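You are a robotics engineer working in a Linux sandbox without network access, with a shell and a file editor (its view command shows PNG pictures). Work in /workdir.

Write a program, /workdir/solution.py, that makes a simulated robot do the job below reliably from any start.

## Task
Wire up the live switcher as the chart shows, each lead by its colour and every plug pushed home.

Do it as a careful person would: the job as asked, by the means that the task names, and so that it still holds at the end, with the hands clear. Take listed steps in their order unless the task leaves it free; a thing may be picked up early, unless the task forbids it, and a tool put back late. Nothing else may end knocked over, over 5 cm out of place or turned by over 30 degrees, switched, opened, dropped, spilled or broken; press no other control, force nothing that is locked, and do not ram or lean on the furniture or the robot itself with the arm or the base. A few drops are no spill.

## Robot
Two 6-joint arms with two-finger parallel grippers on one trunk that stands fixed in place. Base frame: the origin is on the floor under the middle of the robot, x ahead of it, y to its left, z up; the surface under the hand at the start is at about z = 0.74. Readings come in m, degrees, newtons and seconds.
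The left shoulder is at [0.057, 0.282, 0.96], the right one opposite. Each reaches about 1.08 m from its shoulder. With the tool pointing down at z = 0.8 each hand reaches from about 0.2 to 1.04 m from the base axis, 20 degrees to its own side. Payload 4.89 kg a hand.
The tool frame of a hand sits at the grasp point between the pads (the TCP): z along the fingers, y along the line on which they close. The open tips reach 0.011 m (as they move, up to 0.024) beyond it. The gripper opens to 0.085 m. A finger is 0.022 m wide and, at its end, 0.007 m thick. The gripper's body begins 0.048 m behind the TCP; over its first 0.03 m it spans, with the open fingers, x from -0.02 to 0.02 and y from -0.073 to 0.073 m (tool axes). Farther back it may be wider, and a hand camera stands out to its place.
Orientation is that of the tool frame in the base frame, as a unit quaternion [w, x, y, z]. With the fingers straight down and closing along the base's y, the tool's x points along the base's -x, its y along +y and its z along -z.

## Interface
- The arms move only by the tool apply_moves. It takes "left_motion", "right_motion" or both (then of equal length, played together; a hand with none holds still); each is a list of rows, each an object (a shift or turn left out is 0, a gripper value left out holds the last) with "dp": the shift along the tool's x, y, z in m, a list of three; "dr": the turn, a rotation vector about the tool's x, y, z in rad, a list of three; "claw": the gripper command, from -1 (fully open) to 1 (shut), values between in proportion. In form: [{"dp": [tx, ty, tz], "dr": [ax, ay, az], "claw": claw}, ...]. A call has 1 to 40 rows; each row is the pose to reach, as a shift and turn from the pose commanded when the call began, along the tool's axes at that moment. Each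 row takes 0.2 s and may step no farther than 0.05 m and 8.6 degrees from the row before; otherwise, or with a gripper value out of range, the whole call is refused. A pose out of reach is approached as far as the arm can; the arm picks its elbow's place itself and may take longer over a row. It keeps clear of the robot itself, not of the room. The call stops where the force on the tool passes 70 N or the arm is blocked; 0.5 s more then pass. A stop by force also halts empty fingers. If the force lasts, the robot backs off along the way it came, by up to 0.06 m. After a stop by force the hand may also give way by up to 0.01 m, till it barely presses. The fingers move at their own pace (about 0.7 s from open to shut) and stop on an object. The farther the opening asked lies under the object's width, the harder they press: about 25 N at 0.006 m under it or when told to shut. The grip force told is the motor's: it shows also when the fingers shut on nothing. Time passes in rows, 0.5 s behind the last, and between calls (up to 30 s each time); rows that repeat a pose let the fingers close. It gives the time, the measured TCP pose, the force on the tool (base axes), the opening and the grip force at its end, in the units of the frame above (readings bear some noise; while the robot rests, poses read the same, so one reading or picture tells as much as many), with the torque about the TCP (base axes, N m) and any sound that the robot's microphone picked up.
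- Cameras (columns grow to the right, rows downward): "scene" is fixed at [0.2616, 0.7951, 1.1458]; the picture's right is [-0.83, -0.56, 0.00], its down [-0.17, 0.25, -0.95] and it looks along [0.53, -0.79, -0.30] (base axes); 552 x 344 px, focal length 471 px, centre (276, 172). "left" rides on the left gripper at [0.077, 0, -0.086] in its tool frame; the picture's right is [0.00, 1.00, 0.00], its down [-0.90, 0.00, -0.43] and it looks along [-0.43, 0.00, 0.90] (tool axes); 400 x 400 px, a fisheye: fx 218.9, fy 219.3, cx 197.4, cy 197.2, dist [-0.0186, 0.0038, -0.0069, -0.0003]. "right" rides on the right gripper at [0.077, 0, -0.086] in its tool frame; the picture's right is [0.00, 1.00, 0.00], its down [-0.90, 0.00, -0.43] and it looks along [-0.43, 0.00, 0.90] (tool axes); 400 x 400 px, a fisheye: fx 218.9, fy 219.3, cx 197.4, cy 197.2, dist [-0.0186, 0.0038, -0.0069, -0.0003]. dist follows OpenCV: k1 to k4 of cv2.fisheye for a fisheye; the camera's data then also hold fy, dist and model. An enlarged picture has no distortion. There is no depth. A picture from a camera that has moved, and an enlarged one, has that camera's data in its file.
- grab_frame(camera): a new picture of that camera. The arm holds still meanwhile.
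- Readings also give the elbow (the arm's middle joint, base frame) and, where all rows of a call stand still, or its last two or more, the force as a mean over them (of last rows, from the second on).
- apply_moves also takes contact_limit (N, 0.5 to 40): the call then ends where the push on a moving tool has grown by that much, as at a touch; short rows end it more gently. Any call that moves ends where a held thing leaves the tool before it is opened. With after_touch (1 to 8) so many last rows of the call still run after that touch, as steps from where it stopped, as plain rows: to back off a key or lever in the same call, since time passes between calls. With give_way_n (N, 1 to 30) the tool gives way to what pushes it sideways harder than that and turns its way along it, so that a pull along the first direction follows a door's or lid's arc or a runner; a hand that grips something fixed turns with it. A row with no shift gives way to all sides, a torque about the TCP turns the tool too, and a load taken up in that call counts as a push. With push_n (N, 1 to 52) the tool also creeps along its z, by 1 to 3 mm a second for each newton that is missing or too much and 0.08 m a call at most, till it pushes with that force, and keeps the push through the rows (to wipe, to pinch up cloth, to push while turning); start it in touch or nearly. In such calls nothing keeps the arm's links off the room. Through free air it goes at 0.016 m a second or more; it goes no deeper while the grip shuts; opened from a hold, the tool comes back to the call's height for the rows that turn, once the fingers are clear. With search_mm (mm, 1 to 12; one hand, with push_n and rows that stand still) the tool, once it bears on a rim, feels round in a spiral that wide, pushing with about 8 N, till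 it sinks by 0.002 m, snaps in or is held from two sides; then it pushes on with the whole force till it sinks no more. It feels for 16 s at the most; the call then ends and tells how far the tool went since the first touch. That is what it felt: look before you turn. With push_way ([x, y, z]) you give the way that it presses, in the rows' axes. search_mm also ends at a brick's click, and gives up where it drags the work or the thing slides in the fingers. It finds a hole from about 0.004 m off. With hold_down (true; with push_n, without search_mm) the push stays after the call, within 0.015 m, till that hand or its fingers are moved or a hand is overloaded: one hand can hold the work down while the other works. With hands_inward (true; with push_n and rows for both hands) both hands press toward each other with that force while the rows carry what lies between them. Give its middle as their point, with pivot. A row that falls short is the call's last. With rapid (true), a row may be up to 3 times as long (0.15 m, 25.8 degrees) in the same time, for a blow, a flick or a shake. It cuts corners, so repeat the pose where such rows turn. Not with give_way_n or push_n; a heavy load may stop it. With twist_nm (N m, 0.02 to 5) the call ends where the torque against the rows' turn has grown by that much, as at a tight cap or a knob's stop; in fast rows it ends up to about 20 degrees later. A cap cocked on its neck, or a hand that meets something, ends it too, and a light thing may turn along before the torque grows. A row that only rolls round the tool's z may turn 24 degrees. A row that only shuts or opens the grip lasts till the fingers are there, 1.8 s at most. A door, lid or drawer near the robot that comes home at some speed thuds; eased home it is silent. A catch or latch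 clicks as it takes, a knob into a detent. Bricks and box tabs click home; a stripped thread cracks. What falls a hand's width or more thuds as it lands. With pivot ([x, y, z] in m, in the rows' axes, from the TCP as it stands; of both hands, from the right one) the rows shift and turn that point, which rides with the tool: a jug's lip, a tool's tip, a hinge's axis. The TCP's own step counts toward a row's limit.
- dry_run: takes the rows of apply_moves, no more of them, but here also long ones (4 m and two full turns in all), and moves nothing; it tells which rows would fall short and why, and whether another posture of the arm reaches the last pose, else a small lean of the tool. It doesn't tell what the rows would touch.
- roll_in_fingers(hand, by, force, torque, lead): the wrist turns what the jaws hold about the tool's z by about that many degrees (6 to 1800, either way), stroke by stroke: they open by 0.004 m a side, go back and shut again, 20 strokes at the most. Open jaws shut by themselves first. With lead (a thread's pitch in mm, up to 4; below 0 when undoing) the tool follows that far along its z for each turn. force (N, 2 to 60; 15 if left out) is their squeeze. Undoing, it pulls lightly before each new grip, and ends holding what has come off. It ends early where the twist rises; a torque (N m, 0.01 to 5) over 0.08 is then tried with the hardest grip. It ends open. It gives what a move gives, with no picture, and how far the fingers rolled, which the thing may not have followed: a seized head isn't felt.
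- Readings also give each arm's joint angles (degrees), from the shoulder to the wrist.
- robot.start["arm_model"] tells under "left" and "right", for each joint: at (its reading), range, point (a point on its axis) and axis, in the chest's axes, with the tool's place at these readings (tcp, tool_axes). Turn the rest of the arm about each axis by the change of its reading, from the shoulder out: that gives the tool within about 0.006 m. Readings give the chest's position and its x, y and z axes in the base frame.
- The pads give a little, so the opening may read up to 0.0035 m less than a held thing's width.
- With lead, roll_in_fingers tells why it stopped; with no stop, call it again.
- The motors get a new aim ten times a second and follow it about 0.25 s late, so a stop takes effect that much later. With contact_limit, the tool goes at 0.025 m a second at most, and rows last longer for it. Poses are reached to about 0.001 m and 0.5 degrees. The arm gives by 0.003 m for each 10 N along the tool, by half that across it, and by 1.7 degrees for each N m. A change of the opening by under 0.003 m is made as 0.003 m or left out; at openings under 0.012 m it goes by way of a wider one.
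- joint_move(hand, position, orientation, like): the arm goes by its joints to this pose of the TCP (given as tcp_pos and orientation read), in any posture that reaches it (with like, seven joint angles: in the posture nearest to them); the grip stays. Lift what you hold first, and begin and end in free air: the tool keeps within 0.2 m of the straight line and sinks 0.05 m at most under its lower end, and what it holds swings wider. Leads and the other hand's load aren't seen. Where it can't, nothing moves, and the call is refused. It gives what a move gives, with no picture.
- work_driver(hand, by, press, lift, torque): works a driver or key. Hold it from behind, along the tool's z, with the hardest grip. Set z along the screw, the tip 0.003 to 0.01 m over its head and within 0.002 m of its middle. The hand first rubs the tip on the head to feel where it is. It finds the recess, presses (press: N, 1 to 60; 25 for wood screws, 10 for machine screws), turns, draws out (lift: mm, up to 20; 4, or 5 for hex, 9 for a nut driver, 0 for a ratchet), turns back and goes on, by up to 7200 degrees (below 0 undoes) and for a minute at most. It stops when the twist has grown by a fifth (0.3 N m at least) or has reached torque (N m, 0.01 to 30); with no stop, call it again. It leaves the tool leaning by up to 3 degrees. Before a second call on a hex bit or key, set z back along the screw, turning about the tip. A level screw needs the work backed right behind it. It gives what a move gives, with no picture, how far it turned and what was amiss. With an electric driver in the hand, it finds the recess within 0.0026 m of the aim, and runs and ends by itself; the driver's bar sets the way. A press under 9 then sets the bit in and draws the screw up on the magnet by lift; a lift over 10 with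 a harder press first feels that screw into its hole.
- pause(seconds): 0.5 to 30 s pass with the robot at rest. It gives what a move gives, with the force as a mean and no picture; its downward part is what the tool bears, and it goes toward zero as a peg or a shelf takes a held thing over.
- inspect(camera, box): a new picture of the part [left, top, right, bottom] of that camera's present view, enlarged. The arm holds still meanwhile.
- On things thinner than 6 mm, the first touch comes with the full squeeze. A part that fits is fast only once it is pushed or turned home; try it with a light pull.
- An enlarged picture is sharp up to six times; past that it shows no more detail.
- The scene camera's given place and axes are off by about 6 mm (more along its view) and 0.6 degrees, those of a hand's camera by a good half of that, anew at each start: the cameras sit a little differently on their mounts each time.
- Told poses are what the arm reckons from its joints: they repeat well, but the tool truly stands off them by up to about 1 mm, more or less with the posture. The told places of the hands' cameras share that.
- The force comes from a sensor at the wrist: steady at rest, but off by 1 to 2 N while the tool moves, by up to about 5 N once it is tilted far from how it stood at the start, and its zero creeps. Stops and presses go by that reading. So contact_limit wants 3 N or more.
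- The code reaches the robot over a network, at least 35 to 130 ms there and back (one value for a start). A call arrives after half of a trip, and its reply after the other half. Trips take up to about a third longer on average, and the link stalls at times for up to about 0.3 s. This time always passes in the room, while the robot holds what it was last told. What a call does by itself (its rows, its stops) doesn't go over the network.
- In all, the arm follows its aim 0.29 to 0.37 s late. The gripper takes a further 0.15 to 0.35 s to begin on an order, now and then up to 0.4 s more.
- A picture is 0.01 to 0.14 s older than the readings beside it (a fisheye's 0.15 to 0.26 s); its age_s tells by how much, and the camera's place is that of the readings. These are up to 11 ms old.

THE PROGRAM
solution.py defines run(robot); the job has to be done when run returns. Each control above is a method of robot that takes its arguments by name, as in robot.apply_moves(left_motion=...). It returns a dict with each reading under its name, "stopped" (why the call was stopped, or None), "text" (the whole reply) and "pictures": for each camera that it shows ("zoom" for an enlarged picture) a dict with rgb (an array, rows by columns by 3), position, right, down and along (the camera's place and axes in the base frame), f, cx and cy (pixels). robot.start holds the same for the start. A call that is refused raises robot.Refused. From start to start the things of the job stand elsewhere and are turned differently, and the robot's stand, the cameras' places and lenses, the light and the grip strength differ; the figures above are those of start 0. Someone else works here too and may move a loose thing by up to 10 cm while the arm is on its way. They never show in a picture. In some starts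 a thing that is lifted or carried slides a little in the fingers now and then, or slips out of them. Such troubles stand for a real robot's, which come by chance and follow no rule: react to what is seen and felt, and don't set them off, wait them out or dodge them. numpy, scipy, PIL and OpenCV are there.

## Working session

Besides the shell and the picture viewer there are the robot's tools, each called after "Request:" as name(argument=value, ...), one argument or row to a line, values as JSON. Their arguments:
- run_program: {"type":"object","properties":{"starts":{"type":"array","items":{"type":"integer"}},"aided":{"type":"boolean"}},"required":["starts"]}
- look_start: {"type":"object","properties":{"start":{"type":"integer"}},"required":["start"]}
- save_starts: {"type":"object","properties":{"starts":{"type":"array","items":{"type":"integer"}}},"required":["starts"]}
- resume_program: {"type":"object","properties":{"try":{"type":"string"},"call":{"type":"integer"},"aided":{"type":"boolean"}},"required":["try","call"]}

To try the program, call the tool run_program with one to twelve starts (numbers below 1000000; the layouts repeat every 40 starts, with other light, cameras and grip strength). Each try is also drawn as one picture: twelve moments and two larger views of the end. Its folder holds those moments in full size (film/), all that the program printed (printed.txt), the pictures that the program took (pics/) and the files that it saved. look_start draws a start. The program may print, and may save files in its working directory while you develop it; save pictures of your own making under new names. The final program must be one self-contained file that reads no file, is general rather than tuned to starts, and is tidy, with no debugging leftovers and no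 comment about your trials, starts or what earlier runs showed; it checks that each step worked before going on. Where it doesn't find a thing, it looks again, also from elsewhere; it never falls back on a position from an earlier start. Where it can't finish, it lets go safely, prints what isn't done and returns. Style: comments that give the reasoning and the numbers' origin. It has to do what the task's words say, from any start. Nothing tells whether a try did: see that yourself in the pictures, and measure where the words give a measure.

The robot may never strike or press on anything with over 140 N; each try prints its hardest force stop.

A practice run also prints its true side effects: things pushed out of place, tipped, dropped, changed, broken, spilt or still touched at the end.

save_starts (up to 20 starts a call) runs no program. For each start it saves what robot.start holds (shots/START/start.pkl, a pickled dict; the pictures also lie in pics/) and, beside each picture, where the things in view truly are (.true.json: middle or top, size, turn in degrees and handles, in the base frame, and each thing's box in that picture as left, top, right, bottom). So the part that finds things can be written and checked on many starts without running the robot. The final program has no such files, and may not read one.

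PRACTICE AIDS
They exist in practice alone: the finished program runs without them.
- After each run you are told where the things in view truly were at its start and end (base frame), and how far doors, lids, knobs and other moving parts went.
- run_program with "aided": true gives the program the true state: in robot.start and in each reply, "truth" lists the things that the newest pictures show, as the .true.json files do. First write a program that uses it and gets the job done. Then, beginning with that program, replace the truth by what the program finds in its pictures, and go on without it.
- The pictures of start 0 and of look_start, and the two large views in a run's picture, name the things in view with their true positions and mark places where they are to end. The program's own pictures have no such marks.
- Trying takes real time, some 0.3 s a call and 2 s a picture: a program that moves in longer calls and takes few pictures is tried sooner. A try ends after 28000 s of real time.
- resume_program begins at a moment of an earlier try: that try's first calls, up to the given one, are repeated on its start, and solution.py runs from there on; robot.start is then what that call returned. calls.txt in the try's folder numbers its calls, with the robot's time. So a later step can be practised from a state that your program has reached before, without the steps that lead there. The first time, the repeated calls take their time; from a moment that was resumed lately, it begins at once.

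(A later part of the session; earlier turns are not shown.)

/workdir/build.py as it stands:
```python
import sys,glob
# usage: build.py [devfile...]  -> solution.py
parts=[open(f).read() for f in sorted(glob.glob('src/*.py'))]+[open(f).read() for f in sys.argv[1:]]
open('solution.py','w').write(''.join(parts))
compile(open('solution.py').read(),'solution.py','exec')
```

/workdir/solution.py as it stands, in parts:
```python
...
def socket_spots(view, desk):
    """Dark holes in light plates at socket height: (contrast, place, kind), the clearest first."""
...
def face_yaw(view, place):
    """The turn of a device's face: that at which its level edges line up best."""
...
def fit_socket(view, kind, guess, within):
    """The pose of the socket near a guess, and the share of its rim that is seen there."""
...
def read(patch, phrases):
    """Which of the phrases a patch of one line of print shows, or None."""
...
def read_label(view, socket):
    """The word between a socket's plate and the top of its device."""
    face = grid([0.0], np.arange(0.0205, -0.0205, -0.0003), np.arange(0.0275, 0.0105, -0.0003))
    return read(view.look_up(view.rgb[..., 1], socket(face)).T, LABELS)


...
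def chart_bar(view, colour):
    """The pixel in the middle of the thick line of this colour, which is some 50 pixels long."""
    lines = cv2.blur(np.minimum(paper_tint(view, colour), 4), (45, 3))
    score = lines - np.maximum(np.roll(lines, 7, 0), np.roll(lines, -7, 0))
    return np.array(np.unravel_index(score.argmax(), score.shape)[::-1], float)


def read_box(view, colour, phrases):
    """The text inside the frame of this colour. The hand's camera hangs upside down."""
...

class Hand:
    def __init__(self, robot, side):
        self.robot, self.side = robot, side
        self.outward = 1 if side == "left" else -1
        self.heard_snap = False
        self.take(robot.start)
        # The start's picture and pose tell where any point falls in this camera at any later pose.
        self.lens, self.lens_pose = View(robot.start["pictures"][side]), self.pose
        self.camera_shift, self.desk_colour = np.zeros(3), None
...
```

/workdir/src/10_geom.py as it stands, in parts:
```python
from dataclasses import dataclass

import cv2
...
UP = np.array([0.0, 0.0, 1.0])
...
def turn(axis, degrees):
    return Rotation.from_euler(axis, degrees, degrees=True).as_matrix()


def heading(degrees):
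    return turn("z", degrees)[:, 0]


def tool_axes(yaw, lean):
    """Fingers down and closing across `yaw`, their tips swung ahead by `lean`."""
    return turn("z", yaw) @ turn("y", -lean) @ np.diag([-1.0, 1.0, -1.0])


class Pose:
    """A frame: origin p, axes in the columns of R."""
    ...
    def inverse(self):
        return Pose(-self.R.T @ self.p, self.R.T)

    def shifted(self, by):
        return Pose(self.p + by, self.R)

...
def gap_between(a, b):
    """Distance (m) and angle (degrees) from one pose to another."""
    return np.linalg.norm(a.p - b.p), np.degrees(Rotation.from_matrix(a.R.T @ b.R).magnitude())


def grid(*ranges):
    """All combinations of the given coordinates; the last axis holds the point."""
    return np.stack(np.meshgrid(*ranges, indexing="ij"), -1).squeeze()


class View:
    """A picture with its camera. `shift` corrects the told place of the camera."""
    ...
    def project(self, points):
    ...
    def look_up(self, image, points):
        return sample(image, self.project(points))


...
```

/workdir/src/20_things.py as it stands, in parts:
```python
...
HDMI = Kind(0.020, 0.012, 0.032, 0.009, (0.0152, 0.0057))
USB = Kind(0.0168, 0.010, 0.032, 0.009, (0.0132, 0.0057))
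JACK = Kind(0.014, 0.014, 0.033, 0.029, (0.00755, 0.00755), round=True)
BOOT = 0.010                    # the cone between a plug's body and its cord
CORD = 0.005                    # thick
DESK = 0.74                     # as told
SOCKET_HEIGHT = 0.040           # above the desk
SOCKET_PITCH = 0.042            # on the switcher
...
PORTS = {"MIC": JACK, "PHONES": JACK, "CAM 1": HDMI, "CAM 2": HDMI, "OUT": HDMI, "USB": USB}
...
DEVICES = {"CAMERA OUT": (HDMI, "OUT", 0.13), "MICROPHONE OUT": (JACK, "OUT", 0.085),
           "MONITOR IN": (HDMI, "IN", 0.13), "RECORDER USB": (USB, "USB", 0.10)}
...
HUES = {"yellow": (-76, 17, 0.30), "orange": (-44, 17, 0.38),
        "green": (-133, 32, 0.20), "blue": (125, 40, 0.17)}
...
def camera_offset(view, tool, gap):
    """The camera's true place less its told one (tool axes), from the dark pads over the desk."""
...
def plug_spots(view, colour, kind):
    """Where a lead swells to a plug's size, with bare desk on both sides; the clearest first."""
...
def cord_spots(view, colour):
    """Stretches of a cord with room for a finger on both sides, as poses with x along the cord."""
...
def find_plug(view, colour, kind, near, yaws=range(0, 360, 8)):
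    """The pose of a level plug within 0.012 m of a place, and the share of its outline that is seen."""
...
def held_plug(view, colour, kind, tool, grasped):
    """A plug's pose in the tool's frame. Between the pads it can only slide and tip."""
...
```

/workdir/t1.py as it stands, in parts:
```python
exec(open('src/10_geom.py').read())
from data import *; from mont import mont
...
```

```bash
cd /workdir && sed -i 's/USB = Kind(0.0168,/USB = Kind(0.017,/' src/20_things.py && cat > src/50_hand.py <<'E'


# ---------------------------------------------------------------- a hand with its camera

FULL_OPENING = 0.085


class Trouble(Exception):
    """A step did not work; the message says what was seen or felt."""


class Hand:
    def __init__(self, robot, side):
        self.robot, self.side = robot, side
        self.outward = 1 if side == "left" else -1
        self.shut = self.heard_snap = False
        self.take(robot.start)
        # The start's picture and pose tell where any point falls in this camera at any later pose.
        self.lens, self.lens_pose = View(robot.start["pictures"][side]), self.pose
        self.camera_shift, self.desk_colour = np.zeros(3), None

    def take(self, reply):
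        w, x, y, z = reply[self.side + "_orientation"]
        self.pose = Pose(reply[self.side + "_tcp_pos"], Rotation.from_quat([x, y, z, w]).as_matrix())
        self.gap, self.stopped = reply[self.side + "_finger_gap"], reply.get("stopped")
        self.heard_snap |= bool(re.search(r"heard.*(snap|click)", reply.get("text", "")))

    def call(self, control, **arguments):
        try:
            return getattr(self.robot, control)(**arguments)
        except self.robot.Refused as refusal:
            raise Trouble(f"{control} was refused: {refusal}") from refusal

    def play(self, rows, **options):
        self.take(self.call("apply_moves", **{self.side + "_motion": rows}, **options))
        return not self.stopped

    def claw(self, opening):
        self.shut = opening == 0
        return {"claw": 1 - 2 * opening / FULL_OPENING}

    def grip(self, opening):
        self.play([self.claw(opening)] * 3)

    def move(self, *targets, opening=None, pace=0.035, **options):
        """Straight lines through the poses, `pace` metres a row; False if it was stopped."""
        path = [self.pose]
        for target in targets:
            start = path[-1]
            distance, angle = gap_between(start, target)
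            spin = Rotation.from_matrix(start.R.T @ target.R).as_rotvec()
            count = int(max(distance / pace, angle / 7)) + 1        # a row may turn 8.6 degrees
            path += [Pose(start.p + share * (target.p - start.p),
                          start.R @ Rotation.from_rotvec(share * spin).as_matrix())
                     for share in np.arange(1, count + 1) / count]
        grip = {} if opening is None else self.claw(opening)
        for first in range(1, len(path), 37):                       # a call takes 40 rows
            steps = [self.pose.inverse() * pose for pose in path[first:first + 37]]
            rows = [{"dp": step.p.tolist(), "dr": Rotation.from_matrix(step.R).as_rotvec().tolist(), **grip}
                    for step in steps]
            if not self.play(rows + rows[-1:] * 3, **options):      # the repeats let the arm settle
                return False
        return True

    def go(self, *targets, **options):
        """A move through what should be free air."""
        if not self.move(*targets, **options):
            raise Trouble(f"the {self.side} hand was {self.stopped}")
        if gap_between(self.pose, targets[-1])[0] > 0.002:
            self.take(self.call("pause", seconds=0.6))
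            self.move(targets[-1], **options)
        distance, angle = gap_between(self.pose, targets[-1])
        if distance > 0.008 or angle > 4:
            raise Trouble(f"the {self.side} hand fell short by {distance:.3f} m and {angle:.0f} degrees")

    def carry(self, *targets):
        """Slowly, and stopping before a caught cord can shift a device, which takes 10 N."""
        self.go(*targets, pace=0.01, contact_limit=8)

    def picture(self, control, name, **options):
        """A picture taken at rest: a fisheye's is 0.2 s older than the place told with it."""
        for _ in range(3):
            before = self.pose
            picture = self.call(control, camera=self.side, **options)["pictures"][name]
            self.pose = View(picture).pose * self.lens.pose.inverse() * self.lens_pose
            if gap_between(before, self.pose)[0] < 0.0004:
                break
        return View(picture, self.pose.R @ self.camera_shift, self.desk_colour)

    def look_around(self):
        return self.picture("grab_frame", self.side)

    def look(self, point, radius):
        """An enlarged picture of what lies within `radius` of a point."""
        point = (self.lens_pose * self.pose.inverse())(point - self.pose.R @ self.camera_shift)
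        half = np.clip(self.lens.focal[0] * radius / np.linalg.norm(point - self.lens.place), 22, 130)
        middle = np.clip(self.lens.project(point), half, np.array(self.lens.rgb.shape[1::-1]) - half)
        box = np.round(np.r_[middle - half, middle + half]).astype(int)
        return self.picture("inspect", "zoom", box=box.tolist())
E
cat > src/60_job.py <<'E'


# ---------------------------------------------------------------- the job

TIP_REACH = 0.0238      # of the fingertips beyond the TCP, with the jaws 0.03 m open or less
LEAN = 15               # keeps the wrist back from the devices and shows plug and hole together
PLAY = 0.012            # of the open jaws round a plug: the gap to the next plug takes finger and half of this
MOST_TROUBLES = 24


@dataclass
class Socket:
    name: str
    kind: Kind
    pose: Pose
    half_width: float   # of the piece of face that belongs to it
    plugged: bool = False


def hand_points(opening):
    """The outside of fingers, body and camera in the tool's frame, as told and as pictures show it."""
    back = np.array([0, 0.01, 0.02, 0.03, 0.0375, 0.045, 0.051, 0.07, 0.087, 0.11, 0.15, 0.25])
    wide = np.r_[opening / 2 + np.array([7, 9, 11, 14, 16, 30, 32]) / 1000, 0.058, 0.064, 0.06, 0.045, 0.045]
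    deep = np.interp(back, [0.0375, 0.05, 0.09, 0.11], [0.011, 0.02, 0.02, 0.04])
    corners = grid([-1, 0, 1], [-1, -0.7, -0.4, 0.4, 0.7, 1], [0.0]).reshape(-1, 3)
    points = [corners * [x, y, 0] + [0, 0, TIP_REACH - z] for x, y, z in zip(deep, wide, back)]
    return np.vstack([*points, 0.022 * grid([-1, 1], [-1, 1], [-1, 1]).reshape(-1, 3) + [0.077, 0, -0.086]])


def gripping(place, yaw, lean=LEAN, tips_at=DESK):
    """The tool's pose with `place` (x, y) between the fingertips, their lowest edge at `tips_at`."""
    axes = tool_axes(yaw, lean)
    tcp = np.array([place[0], place[1], 0.0]) - (TIP_REACH - 0.003) * axes[:, 2]
    tcp[2] = tips_at + TIP_REACH * np.cos(np.radians(lean)) + 0.009 * np.sin(np.radians(abs(lean)))
    return Pose(tcp, axes)


class Job:
    def __init__(self, robot):
        self.hands = [Hand(robot, "left"), Hand(robot, "right")]
        self.sockets = {}           # by the name that the chart uses
        self.leads = {}             # colour: the names of its two sockets
        self.failures = Counter()   # by socket name

    # ------------------------------------------------------------ getting about

    def hand_for(self, y):
        return self.hands[0 if y > 0 else 1]

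    @property
    def middle(self):
        """The middle of the switcher's row of sockets."""
        return np.mean([s.pose.p for s in self.sockets.values() if s.name not in DEVICES], 0)

    def home(self, hand):
        """High and to its own side, with half of the desk in view and the other hand's way free."""
        return Pose([self.middle[0] - 0.14, self.middle[1] + 0.25 * hand.outward, DESK + 0.22], tool_axes(0, LEAN))

    def route(self, start, target, height):
        """Up, back from the devices by half a hand's width, along them, and in and down again."""
        lane = min((socket.pose.p[0] for socket in self.sockets.values()), default=np.inf) - 0.07
        high = [Pose(np.maximum(pose.p, [-np.inf, -np.inf, DESK + height]), pose.R) for pose in (start, target)]
        back = [Pose(np.minimum(pose.p, [lane, np.inf, np.inf]), pose.R) for pose in high]
        return high[0], *back, high[1], target

    def travel(self, hand, target, opening=FULL_OPENING):
        """Takes an empty hand to a pose, with the other one out of its way."""
        other = self.hands[hand is self.hands[0]]
        if (other.pose.p[1] - target.p[1]) * other.outward < 0.3:
            aside = Pose([0.6, target.p[1] + 0.36 * other.outward, DESK + 0.24], tool_axes(0, LEAN))
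            other.go(*self.route(other.pose, aside, 0.11))
        hand.go(*self.route(hand.pose, target, 0.11), opening=opening)

    def room_for(self, tool, opening):
        """The hand's least distance from devices and plugged plugs, on its way straight down to here."""
        points, room = tool(hand_points(opening)), np.inf
        for socket in self.sockets.values():
            kind, (x, y, z) = socket.kind, socket.pose.inverse()(points).T
            room = min(room, np.maximum(-x, np.abs(y) - socket.half_width).min())
            if socket.plugged:
                beyond = [-x - kind.length - BOOT, np.abs(y) - kind.width / 2, z - kind.height / 2]
                room = min(room, np.max(beyond, 0).min())
        return room

    # ------------------------------------------------------------ looking the job over

    def calibrate(self, hand):
        """Finds how the camera sits on its mount, and what the desk's colour is to it."""
        best = 0.0
        for y in (0.25, 0.35, 0.18):
            hand.go(Pose([0.64, y * hand.outward, DESK + 0.12], tool_axes(0, 0)), opening=FULL_OPENING)
            view = hand.look(hand.pose.p, 0.055)
            offset, share = camera_offset(view, hand.pose, hand.gap)
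            if share > best:
                best, hand.camera_shift = share, hand.camera_shift + offset
                patch = grid(np.arange(0.69, 0.78, 0.003), hand.pose.p[1] + np.arange(-0.05, 0.05, 0.003), [DESK])
                hand.desk_colour = np.median(view.look_up(view.rgb, patch).reshape(-1, 3), 0)
            if share > 0.6:
                return
        if best < 0.3:
            raise Trouble(f"the {hand.side} camera doesn't show its fingers clearly")

    def sockets_in_view(self, hand, found):
        """Adds the labelled holes ahead of a hand to `found` as (label, round, pose)."""
        view = hand.look([hand.pose.p[0] + 0.18, hand.pose.p[1], DESK + 0.05], 0.2)
        for contrast, place, kind in socket_spots(view)[:14]:
            # Print on a device's top seems to stand in a wedge behind its hole.
            known = any(behind > -0.02 and abs(aside) < 0.02 + 0.7 * max(behind - 0.02, 0)
                        for behind, aside, _ in (place - pose.p for _, _, pose in found))
            if known or contrast < 0.2:
                continue
            close = hand.look(place, 0.05)
            pose, share = fit_socket(close, kind, Pose(place, turn("z", face_yaw(close, place))), 0.003)
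            label = read_label(close, pose) if share > 0.5 else None
            if label:
                found.append((label, kind.round, pose))

    def name_sockets(self, found):
        """Holes that stand in a row are the switcher's; a lone one belongs to a small device."""
        for label, is_round, pose in found:
            in_row = any(abs(np.linalg.norm(other.p - pose.p) - SOCKET_PITCH) < 0.012 for _, _, other in found)
            if in_row and label in PORTS and PORTS[label].round == is_round:
                yield Socket("SWITCHER " + label, PORTS[label], pose, 0.026)
            for name, (kind, word, width) in DEVICES.items():
                if not in_row and word == label and kind.round == is_round:
                    yield Socket(name, kind, pose, width / 2)

    def find_sockets(self):
        """Looks along the row of devices, from other places again until every socket is known."""
        plugged = {name: socket for name, socket in self.sockets.items() if socket.plugged}
        found = [(None, None, socket.pose) for socket in plugged.values()]
        for x, sideways in ((0.68, (0.12, 0.38)), (0.70, (0.0, 0.25, 0.5)), (0.60, (0.06, 0.31, 0.56))):
            for hand in self.hands:
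                for y in sideways:
                    self.travel(hand, Pose([x, y * hand.outward, DESK + 0.18], tool_axes(0, 38)))
                    self.sockets_in_view(hand, found)
            named = {socket.name: socket for socket in self.name_sockets(found)} | plugged
            self.sockets |= named
            if len(named) == len(PORTS) + len(DEVICES):
                return
        if all(name in DEVICES for name in self.sockets):
            raise Trouble("the switcher wasn't found")

    def read_chart(self):
        """The chart stands behind the switcher: a row is a device, a coloured bar and a port."""
        for hand, aside, back in ((1, 0.0, 0.13), (0, 0.0, 0.13), (1, -0.06, 0.18), (0, 0.06, 0.18)):
            hand, board = self.hands[hand], self.middle + [0.27, 0, 0.09]
            self.travel(hand, Pose(self.middle + [-back, aside, 0.25], tool_axes(0, 60)))
            view = hand.look(board, 0.26)
            for colour in [colour for colour in HUES if colour not in self.leads]:
                ray = view.ray(chart_bar(view, colour))
                bar = view.place + ray * (board[0] - view.place[0]) / ray[0]
                # The boxes' middles lie 0.1 m to either side of the bar's.
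                device = read_box(hand.look(bar + [0, 0.1, 0], 0.115), colour, DEVICES)
                port = read_box(hand.look(bar - [0, 0.1, 0], 0.115), colour, ["SWITCHER " + p for p in PORTS])
                if device and port and DEVICES[device][0] is PORTS[port.removeprefix("SWITCHER ")]:
                    self.leads[colour] = (device, port)
                    print(f"chart: {device} - {colour} - {port}")
            if len(self.leads) == len(HUES):
                return

    # ------------------------------------------------------------ choosing what to do next

    def ends(self, colour):
        """A lead's sockets, from right to left."""
        known = [self.sockets[name] for name in self.leads[colour] if name in self.sockets]
        return sorted(known, key=lambda socket: socket.pose.p[1])

    def open_ends(self, colour):
        return [socket for socket in self.ends(colour) if not socket.plugged]

    def on_free_desk(self, place):
        local = [(socket.pose.inverse()(place), socket.half_width) for socket in self.sockets.values()]
        return place[0] < self.middle[0] + 0.15 and all(x < 0 or abs(y) > half for (x, y, _), half in local)

    def survey(self):
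        """The loose plugs by colour. Where one is missing, the fingers may hide it: look from elsewhere."""
        lying = {colour: [] for colour in self.leads if self.open_ends(colour)}

        def missing(colour):
            return len(lying[colour]) < len(self.open_ends(colour))

        for hand in self.hands:
            self.travel(hand, self.home(hand))
        for ahead, outward in ((0, 0), (0.03, 0.13), (-0.06, -0.1)):
            for hand in self.hands:
                if not any(map(missing, lying)):
                    return lying
                if outward:
                    self.travel(hand, self.home(hand).shifted([ahead, outward * hand.outward, 0]))
                view = hand.look_around()
                for colour in filter(missing, lying):
                    kind = self.ends(colour)[0].kind
                    for place in plug_spots(view, colour, kind)[:4]:
                        fresh = all(np.linalg.norm(place - plug.p) > 0.02 for plug in lying[colour])
                        if fresh and missing(colour) and self.on_free_desk(place):
                            plug, share = find_plug(hand.look(place, 0.05), colour, kind, place)
                            if share > 0.55:
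                                lying[colour].append(plug)
        return lying

    def choose(self, lying):
        """The next colour, socket and plug (None if it wasn't seen).

        Short leads come first: they lie on top, and the long ones then pass round their loops.
        """
        options = []
        for colour, plugs in lying.items():
            ends = self.open_ends(colour)
            span = self.ends(colour)[-1].pose.p[1] - self.ends(colour)[0].pose.p[1]
            plugs = sorted(plugs, key=lambda plug: plug.p[1]) + [None] * (len(ends) - len(plugs))
            if plugs[0] and not plugs[-1] and plugs[0].p[1] > ends[0].pose.p[1] + span / 2:
                plugs.reverse()
            for socket, plug in zip(ends, plugs):
                cost = 2 * span + 0.5 * self.failures[socket.name]
                if plug is None:
                    cost += 1.0
                else:
                    cost += abs(plug.p[1] - socket.pose.p[1]) + 0.25 * (not self.plan_grasp(plug, socket.kind))
                options.append((cost, colour, socket, plug))
        return min(options, key=lambda option: option[0])[1:]

    # ------------------------------------------------------------ taking and moving a plug

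    def plan_hand(self, place, yaw, opening):
        """The tool's pose with its fingers on the desk round a place, or None if it has no room there."""
        tools = (gripping(place, yaw, lean) for lean in (LEAN, 25, 35) if abs(yaw) < 115)
        return next((tool for tool in tools if self.room_for(tool, opening) > 0.004), None)

    def plan_grasp(self, plug, kind):
        return self.plan_hand(plug([-0.002, 0, 0]), plug.yaw, kind.width + PLAY)

    def pinch(self, hand, tool, width):
        """Feels for the desk, or a cord on it, and shuts the jaws just above on a thing of this width."""
        hand.carry(tool.shifted(0.04 * UP))
        hand.move(tool.shifted(-0.003 * UP), pace=0.005, contact_limit=4)
        short = hand.pose.p[2] - tool.p[2]
        if short > CORD + 0.0015:
            raise Trouble(f"the fingers met something {short:.3f} m above the desk")
        hand.move(tool.shifted((short + 0.0012) * UP))
        hand.grip(0)
        if not -0.0035 < hand.gap - width < 0.002:      # the pads give, so the opening reads short
            raise Trouble(f"the jaws shut to {hand.gap:.4f} m instead of {width:.4f} m")

    def pick(self, hand, colour, kind, plug):
        """Takes hold of a lying plug; gives its pose in the tool's frame."""
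        self.travel(hand, self.plan_grasp(plug, kind).shifted(0.085 * UP), kind.width + PLAY)
        plug, share = find_plug(hand.look(plug.p, 0.055), colour, kind, plug.p)
        tool = self.plan_grasp(plug, kind)
        if share < 0.5 or tool is None:
            raise Trouble(f"the {colour} plug isn't where it was")
        self.pinch(hand, tool, kind.width)
        # Shutting has centred the plug and lined it up with the pads.
        held = hand.pose.inverse() * plug
        tipped = np.degrees(np.arctan2(held.R[2, 0], -held.R[0, 0]))
        return Pose(held.p * [1, 0, 1], turn("y", tipped) @ np.diag([-1.0, 1.0, -1.0]))

    def pull_clear(self, hand, colour, socket, plug):
        """Draws a plug that is hidden or can't be taken out in front of its socket, by its cord."""
        end = plug([-socket.kind.length / 2 - BOOT, 0, 0]) if plug else socket.pose.p
        others = [other.pose.p for other in self.ends(colour) if other is not socket and other.plugged]

        def best_hold(view, near):
            for spot in sorted(cord_spots(view, colour), key=lambda spot: np.linalg.norm(spot.p - near)):
                # Near a plugged end the cord hangs in the air.
                lies = self.on_free_desk(spot.p) and all(np.linalg.norm(spot.p - p) > 0.12 for p in others)
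                for yaw in (spot.yaw, spot.yaw - np.copysign(180, spot.yaw)):
                    tool = lies and np.linalg.norm(spot.p - end) > 0.015 and self.plan_hand(spot.p, yaw, 0.02)
                    if tool:
                        return spot.p, yaw, tool
            raise Trouble(f"the {colour} cord can't be taken either")

        self.travel(hand, Pose([self.middle[0] - 0.14, end[1], DESK + 0.22], tool_axes(0, LEAN)))
        place, _, tool = best_hold(hand.look_around(), end)
        self.travel(hand, tool.shifted(0.085 * UP), 0.02)
        place, yaw, tool = best_hold(hand.look(place, 0.06), place)
        hand.go(tool.shifted(0.085 * UP))
        self.pinch(hand, tool, CORD)
        # Turn the cord's end toward the devices as far as the wrist goes, with the plug 0.1 m from them.
        goal_yaw = 0 if heading(yaw) @ (end - place) > 0 else np.copysign(100, -yaw)
        goal = gripping(socket.pose([-0.11 - min(np.linalg.norm(end - place), 0.06), 0, 0]), goal_yaw)
        drawn = hand.pose.shifted([min(goal.p[0] - hand.pose.p[0], 0), 0, 0.01])
        hand.carry(drawn, *self.route(drawn, goal.shifted(0.02 * UP), 0.06))
        self.lay_down(hand)

    def let_go(self, hand):
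        hand.grip(min(hand.gap + 0.011, FULL_OPENING) if hand.shut else hand.gap)
        hand.move(hand.pose.shifted([-0.015, 0, 0.065]), pace=0.02)

    def lay_down(self, hand):
        """Puts what a hand holds on the desk, away from the devices, and lifts the hand clear."""
        if hand.shut and hand.gap > 0.002 and hand.pose.p[2] > DESK + 0.035:
            faces = [s.pose.p[0] for s in self.sockets.values() if abs(s.pose.p[1] - hand.pose.p[1]) < 0.12]
            back = max(hand.pose.p[0] + 0.11 - min(faces, default=np.inf), 0)
            hand.move(hand.pose.shifted([-back, 0, 0]), pace=0.01, contact_limit=8)
            down = DESK + TIP_REACH + 0.003 - hand.pose.p[2]
            hand.move(hand.pose.shifted(down * UP), pace=0.005, contact_limit=4)
        if hand.pose.p[2] < DESK + 0.1 or hand.shut:
            self.let_go(hand)

    # ------------------------------------------------------------ plugging in

    def line_up(self, hand, colour, socket, grasped):
        """Sets the plug straight before its hole, from one picture that shows both.

        Gives the tool's pose with the tip in the hole's mouth, the plug's pose in the tool's frame
        and the line of sight.
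        """
        kind = socket.kind
        for _ in range(4):
            view = hand.look(hand.pose(grasped([0.02, 0, 0])), 0.04)
            held, share = held_plug(view, colour, kind, hand.pose, grasped)
            if share < 0.45 or hand.gap < kind.width - 0.004:
                raise Trouble(f"the {colour} plug is no longer between the fingers")
            pose, share = fit_socket(view, kind, socket.pose, 0.007)
            if share < 0.5:
                raise SocketMoved(f"the socket {socket.name} isn't where it was")
            socket.pose, sight = pose, hand.pose(held([kind.nose, 0, 0])) - view.place
            mouth = socket.pose * Pose([-kind.nose, 0, 0]) * held.inverse()
            if self.room_for(mouth.shifted(kind.tip * pose.R[:, 0]), kind.width) < 0.001:
                raise Trouble(f"the {colour} plug has slid so that the hand would meet the device")
            before = mouth.shifted(-0.022 * pose.R[:, 0])       # from nearer, the plug hides the hole
            distance, angle = gap_between(hand.pose, before)
            if distance < 0.003 and angle < 2.5:
                break
            hand.carry(before)
        return mouth, held, sight

    def touch(self, hand, mouth, way, sight):
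        """Brings the tip to the hole. One picture leaves the place along the line of sight unsure,
        so a touch that comes early or late also tells that the hole is higher or lower."""
        hand.move(mouth.shifted(-0.007 * way), pace=0.005, contact_limit=4)
        for attempt in range(2):
            hand.move(mouth.shifted(-0.005 * way), contact_limit=4)     # anew, from rest, for the last 0.5 mm
            touched = not hand.move(mouth.shifted(0.005 * way), pace=0.001, contact_limit=3)
            late = (hand.pose.p - mouth.p) @ way
            if attempt or not touched or not 0.0012 < abs(late) < 0.006:
                return
            mouth = mouth.shifted(late * sight / (sight @ way))

    def push_home(self, hand, socket, held):
        """Pushes until the latch snaps; a light device first slides back to the rail behind it."""
        way, start = socket.pose.R[:, 0], hand.pose
        for force in (20, 26, 32):
            hand.play([{}] * 10, push_n=force, push_way=(hand.pose.R.T @ way).tolist())
            if hand.heard_snap:
                break
        socket.plugged |= hand.heard_snap
        # The plug tells where the face is now, and the rail has squared a device that slid.
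        face = hand.pose(held([socket.kind.length / 2 if socket.plugged else socket.kind.nose, 0, 0]))
        slid = (face - socket.pose.p) @ way > 0.006
        socket.pose = Pose([*face[:2], DESK + SOCKET_HEIGHT], np.eye(3) if slid else socket.pose.R)

    def insert(self, hand, colour, socket, grasped):
        front = socket.pose * Pose([-0.03 - socket.kind.nose, 0, 0]) * grasped.inverse()
        hand.carry(*self.route(hand.pose, front, 0.09))     # the fingertips pass over plugged plugs
        # The hole takes a tip that is 1.5 mm off, so these aims leave no gap between them.
        for aside, up in ((0, 0), (0, -0.002), (0, 0.002), (0.002, 0), (-0.002, 0)):
            mouth, held, sight = self.line_up(hand, colour, socket, grasped)
            way, hand.heard_snap = socket.pose.R[:, 0], False
            self.touch(hand, mouth.shifted(socket.pose.R @ [0, aside, up]), way, sight)
            self.push_home(hand, socket, held)
            if socket.plugged:
                return self.let_go(hand)
            hand.move(hand.pose.shifted(-(socket.kind.tip + 0.02) * way), pace=0.004, contact_limit=35)
        raise Trouble(f"the {colour} plug didn't snap into {socket.name}")

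    def plug_next(self):
        colour, socket, plug = self.choose(self.survey())
        hand = self.hand_for(np.mean([pose.p[1] for pose in (socket.pose, plug) if pose]))
        try:
            # After two failures with a plug as it lies, it gets a new place.
            if plug and self.plan_grasp(plug, socket.kind) and self.failures[socket.name] % 3 < 2:
                self.insert(hand, colour, socket, self.pick(hand, colour, socket.kind, plug))
                print(f"{colour} plug snapped into {socket.name}")
            else:
                self.pull_clear(hand, colour, socket, plug)
                self.failures[socket.name] += self.failures[socket.name] % 3 == 2
        except Trouble:
            self.failures[socket.name] += 1
            raise

    def check(self, colour, socket):
        """Looks whether later work has pulled a plug out, and pushes one that stands proud home again."""
        hand, kind = self.hand_for(socket.pose.p[1]), socket.kind
        seat = socket.pose * Pose([-kind.length / 2, 0, 0])
        for aside in (0.0, 0.04):
            self.travel(hand, gripping(seat([-0.02, aside, 0]), seat.yaw, tips_at=DESK + 0.11), kind.width + PLAY)
            view = hand.look(seat.p, 0.055)
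            plug, share = find_plug(view, colour, kind, seat.p, [seat.yaw])
            if share > 0.5:
                break
        if share <= 0.5:
            socket.plugged = fit_socket(view, kind, socket.pose, 0.012)[1] < 0.6
        elif seat.inverse()(plug.p)[0] < -0.004:
            tool = gripping(plug([-0.002, 0, 0]), seat.yaw, tips_at=seat.p[2] - kind.height / 2)
            hand.carry(tool.shifted(0.05 * UP), tool)
            hand.grip(0)
            self.push_home(hand, socket, hand.pose.inverse() * plug)
            self.let_go(hand)

    # ------------------------------------------------------------ the whole

    def work(self):
        for hand in self.hands:
            self.calibrate(hand)
        self.find_sockets()
        self.read_chart()
        moved = False
        for _ in range(2 * len(self.leads) + MOST_TROUBLES):
            try:
                if moved:
                    self.find_sockets()
                    moved = False
                if any(map(self.open_ends, self.leads)):
                    self.plug_next()
                    continue
                for colour in self.leads:
                    for socket in self.ends(colour):
                        self.check(colour, socket)
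                if not any(map(self.open_ends, self.leads)):
                    break
            except Trouble as trouble:
                print("once more, as", trouble)
                moved |= isinstance(trouble, SocketMoved)
                for hand in self.hands:
                    self.lay_down(hand)
        for hand in self.hands:
            self.travel(hand, self.home(hand))

    def left_undone(self):
        undone = [f"the {colour} lead (its row of the chart wasn't read)" for colour in HUES if colour not in self.leads]
        return undone + [f"the {colour} plug at {name}" for colour, names in self.leads.items() for name in names
                         if not (name in self.sockets and self.sockets[name].plugged)]


def run(robot):
    job = Job(robot)
    try:
        job.work()
    except Trouble as trouble:
        print("giving up, as", trouble)
        for hand in job.hands:
            with suppress(Trouble):
                job.lay_down(hand)
    undone = job.left_undone()
    print("not done: " + "; ".join(undone) if undone else "done: every plug is home")
E
python3 - <<'E'
s=open('src/50_hand.py').read()
s=s.replace('''class Hand:''','''class SocketMoved(Trouble):
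    pass


class Hand:''')
open('src/50_hand.py','w').write(s)
s=open('src/10_geom.py').read()
s=s.replace('from dataclasses import dataclass\n','import re\nfrom collections import Counter\nfrom contextlib import suppress\nfrom dataclasses import dataclass\n')
open('src/10_geom.py','w').write(s)
E
cat > dev/log.py <<'E'


# ---- development logging only
import pickle, time as _time
_run = run
_L = {'views': [], 'T': {}, 'n': 0, 't': 0}
_LOG = open('log.txt', 'w')
def _say(*a): print(f"[{_L['n']} t={_L['t']:.0f}]", *a, file=_LOG, flush=True)
def _f(p): return '(' + ' '.join(f'{x:.4f}' for x in p) + ')'
def _pose(P):
    if P is None: return 'None'
    e = Rotation.from_matrix(P.R).as_euler('ZYX', degrees=True)
    return f"{_f(P.p)} y{e[0]:.1f} p{e[1]:.1f} r{e[2]:.1f}"
def _truth(name, near):
    c = [t for t in _L.get('last', []) if t['name'] == name]
    if not c: return ''
    t = min(c, key=lambda t: np.linalg.norm(np.array(t['centre']) - near))
    return f"TRUE {t['centre']} y{t['yaw']+90:.0f} tilt{t['tilt']}"
def _keep(tag, view, **k):
    d = dict(view.__dict__); d['rgb'] = d['rgb'].astype(np.uint8); _L['views'].append((tag, _L['n'], d, k))
def run(robot):
    class R:
        start = robot.start; Refused = robot.Refused
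        def __getattr__(s, name):
            def call(**k):
                r = getattr(robot, name)(**k); _L['n'] += 1; _L['t'] = r.get('t', _L['t'])
                if 'truth' in r and r.get('pictures'): _L['last'] = r['truth']
                extra = [l for l in r.get('text', '').splitlines() if 'heard' in l or 'felt' in l or 'short' in l or 'left the' in l]
                h = 'left' if 'left_motion' in k else 'right'
                if k.get('contact_limit') == 3: _L['touch'].append((r[h + '_tcp_pos'], bool(r.get('stopped'))))
                if 'push_n' in k or extra or (r.get('stopped') and k.get('contact_limit', 9) > 4):
                    _say('  call', {a: b for a, b in k.items() if 'motion' not in a and a != 'push_way'}, r.get(h + '_tcp_pos'), r.get(h + '_wrist_force'), str(r.get('stopped'))[:110], [e[:160] for e in extra])
                return r
            return call
    g = globals()
    def wrap(name, after, owner=None):
        f = getattr(owner, name) if owner else g[name]
        def w(*a, **k):
            r = f(*a, **k); after(r, *a, **k); return r
        setattr(owner, name, w) if owner else g.__setitem__(name, w)
    def before(name, fn, owner):
        f = getattr(owner, name)
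        def w(*a, **k): fn(*a, **k); return f(*a, **k)
        setattr(owner, name, w)
    names = {HDMI: 'HDMI', USB: 'USB', JACK: 'JACK'}
    def a_lying(r, view, colour, kind, near, yaws=None):
        _keep('check' if yaws else 'lying', view, kind=names[kind], pose=(r[0].p, r[0].R), share=r[1], colour=colour, near=near)
        if yaws: _say(f'  check {colour} {r[1]:.2f}', ((r[0].p - near) * 1000).round(1))
    wrap('find_plug', a_lying)
    def a_held(r, view, colour, kind, tool, expected):
        P = tool * r[0]; _keep('held', view, kind=names[kind], pose=(P.p, P.R), share=r[1], colour=colour, tool=(tool.p, tool.R), expected=(expected.p, expected.R))
        c = P([(kind.tip - BOOT) / 2, 0, 0]); d = expected.inverse() * r[0]
        _say(f'  held {r[1]:.2f} mid', _pose(Pose(c, P.R)), 'chg', (d.p * 1000).round(1), f'{gap_between(expected, r[0])[1]:.0f}deg', _truth(colour + ' plug', c))
    wrap('held_plug', a_held)
    def a_sock(r, view, kind, guess, within):
        if within > .003: _say(f'  socket {r[1]:.2f}', _f(r[0].p), f'y{r[0].yaw:.1f} chg', ((r[0].p - guess.p) * 1000).round(1))
        _keep('sock' if within > .003 else 'sock0', view, kind=names[kind], pose=(r[0].p, r[0].R), share=r[1])
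    wrap('fit_socket', a_sock)
    wrap('cord_spots', lambda r, view, colour: _keep('cord', view, pts=np.array([p.p for p in r]).reshape(-1, 3), colour=colour))
    wrap('calibrate', lambda r, s, h: _say('calib', h.side, (h.camera_shift * 1000).round(1), h.desk_colour.round()), Job)
    wrap('find_sockets', lambda r, s: _say('sockets', '; '.join(f"{n.replace('SWITCHER','sw')} {k.pose.p[0]:.3f} {k.pose.p[1]:.3f} {k.pose.yaw:.0f}" for n, k in s.sockets.items())), Job)
    wrap('survey', lambda r, s: _say('survey', '; '.join(c[0] + ' ' + ', '.join(f"{p.p[0]:.3f} {p.p[1]:.3f} {p.yaw:.0f}" for p in ps) for c, ps in r.items())), Job)
    wrap('choose', lambda r, s, l: _say('CHOOSE', r[0], r[1].name, _pose(r[2])), Job)
    wrap('look_around', lambda r, h: _keep('survey', r, side=h.side), Hand)
    wrap('pinch', lambda r, s, h, tool, w: _say(f'  pinched {h.side} {(h.pose.p[2]-tool.p[2])*1000:.1f} above, gap {h.gap}', _pose(h.pose)), Job)
    before('pull_clear', lambda *a: _say('PULL CLEAR'), Job)
    before('touch', lambda s, h, mouth, way, sight: _L.update(touch=[], mouth=mouth, way=way), Job)
    def rel(p): return ((np.array(p) - _L['mouth'].p) @ turn('z', Pose([0,0,0], np.c_[_L['way'], UP, UP]).yaw) * 1000).round(1)
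    wrap('touch', lambda r, s, h, mouth, way, sight: _say('  touch', *[f"{rel(p)}{'' if st else ' free'}" for p, st in _L['touch']]), Job)
    wrap('push_home', lambda r, s, h, k, held: _say('  PLUGGED' if k.plugged else '  MISSED', k.name, _f(k.pose.p), rel(h.pose.p), f"{gap_between(h.pose, _L['mouth'])[1]:.1f}deg"), Job)
    _init = Trouble.__init__
    def init(s, *a): _say('TROUBLE', str(a[0])[:200]); _init(s, *a)
    Trouble.__init__ = init
    _p = print
    g['print'] = lambda *a, **k: None if (not k and (str(a[0]).startswith('chart') or 'snapped' in str(a[0]))) else _p(*[str(x)[:110] if not k else x for x in a], **k)
    try: _run(R())
    finally:
        pickle.dump(_L['views'], open('views.pkl', 'wb')); _say('cpu', round(_time.process_time()))
E
python3 build.py dev/log.py && python3 -m pyflakes solution.py 2>/dev/null | head
```

```text
(no output)
```

Request:
run_program(
  starts=[19],
  aided=true,
)

```text
start 19: the program ran to its end; ended at 1674 s after 1043 calls; force stops 0; side effects: none; picture: runs/015_start19/film.png
truly, at the start (base frame, m): yellow lead middle [0.588, 0.135, 0.724]; yellow plug middle [0.686, 0.326, 0.748], turned -87.0 degrees; yellow plug middle [0.684, -0.06, 0.748], turned -95.0 degrees; green lead middle [0.716, 0.142, 0.743]; green plug middle [0.788, 0.25, 0.747], turned -88.0 degrees; green plug middle [0.797, 0.04, 0.747], turned -88.0 degrees; blue lead middle [0.69, -0.352, 0.744]; blue plug middle [0.783, -0.156, 0.746], turned -91.0 degrees; blue plug middle [0.784, -0.546, 0.746], turned -90.0 degrees; orange lead middle [0.69, -0.31, 0.744]; orange plug middle [0.742, -0.205, 0.746], turned -89.0 degrees; orange plug middle [0.771, -0.404, 0.745], turned -83.0 degrees; desk microphone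 middle [0.885, 0.133, 0.872], turned -84.0 degrees
truly, at the end (base frame, m): yellow lead middle [0.703, 0.096, 0.751]; yellow plug middle [0.834, 0.264, 0.78], turned -90.0 degrees; yellow plug middle [0.797, -0.033, 0.748], turned -59.0 degrees; green lead middle [0.688, 0.063, 0.757]; green plug middle [0.818, 0.125, 0.78], turned -84.0 degrees; green plug middle [0.729, 0.009, 0.747], turned -70.0 degrees; blue lead middle [0.709, -0.271, 0.756]; blue plug middle [0.833, -0.133, 0.78], turned -90.0 degrees; blue plug middle [0.833, -0.42, 0.78], turned -90.0 degrees; orange lead middle [0.705, -0.199, 0.759]; orange plug middle [0.737, -0.139, 0.752], turned -114.0 degrees; orange plug middle [0.821, -0.267, 0.78], turned -91.0 degrees; desk microphone middle [0.893, 0.133, 0.872], turned -84.0 degrees; recorder middle [0.907, -0.268, 0.775], turned -91.0 degrees; remote camera middle [0.921, 0.265, 0.817], turned -90.0 degrees; monitor middle [0.919, -0.42, 0.842], turned -90.0 degrees
once more, as the green plug has slid so that the hand would meet the device
once more, as the orange plug has slid so that the hand would meet the device
once more, as the socket SWITCHER CAM 2 isn't where it was
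once more, as the orange plug isn't where it was
once more, as the fingers met something 0.012 m above the desk
once more, as the fingers met something 0.012 m above the desk
once more, as the fingers met something 0.012 m above the desk
once more, as the orange plug isn't where it was
once more, as the fingers met something 0.013 m above the desk
once more, as the orange plug isn't where it was
once more, as the fingers met something 0.012 m above the desk
once more, as the orange cord can't be taken either
once more, as the fingers met something 0.013 m above the desk
once more, as the fingers met something 0.012 m above the desk
once more, as the orange plug isn't where it was
once more, as the orange plug isn't where it was
once more, as the socket SWITCHER MIC isn't where it was
once more, as the orange cord can't be taken either
once more, as the jaws shut to 0.0137 m instead of 0.0050 m
once more, as the orange plug isn't where it was
once more, as the green plug has slid so that the hand would meet the device
not done: the orange plug at SWITCHER USB; the green plug at SWITCHER MIC
```

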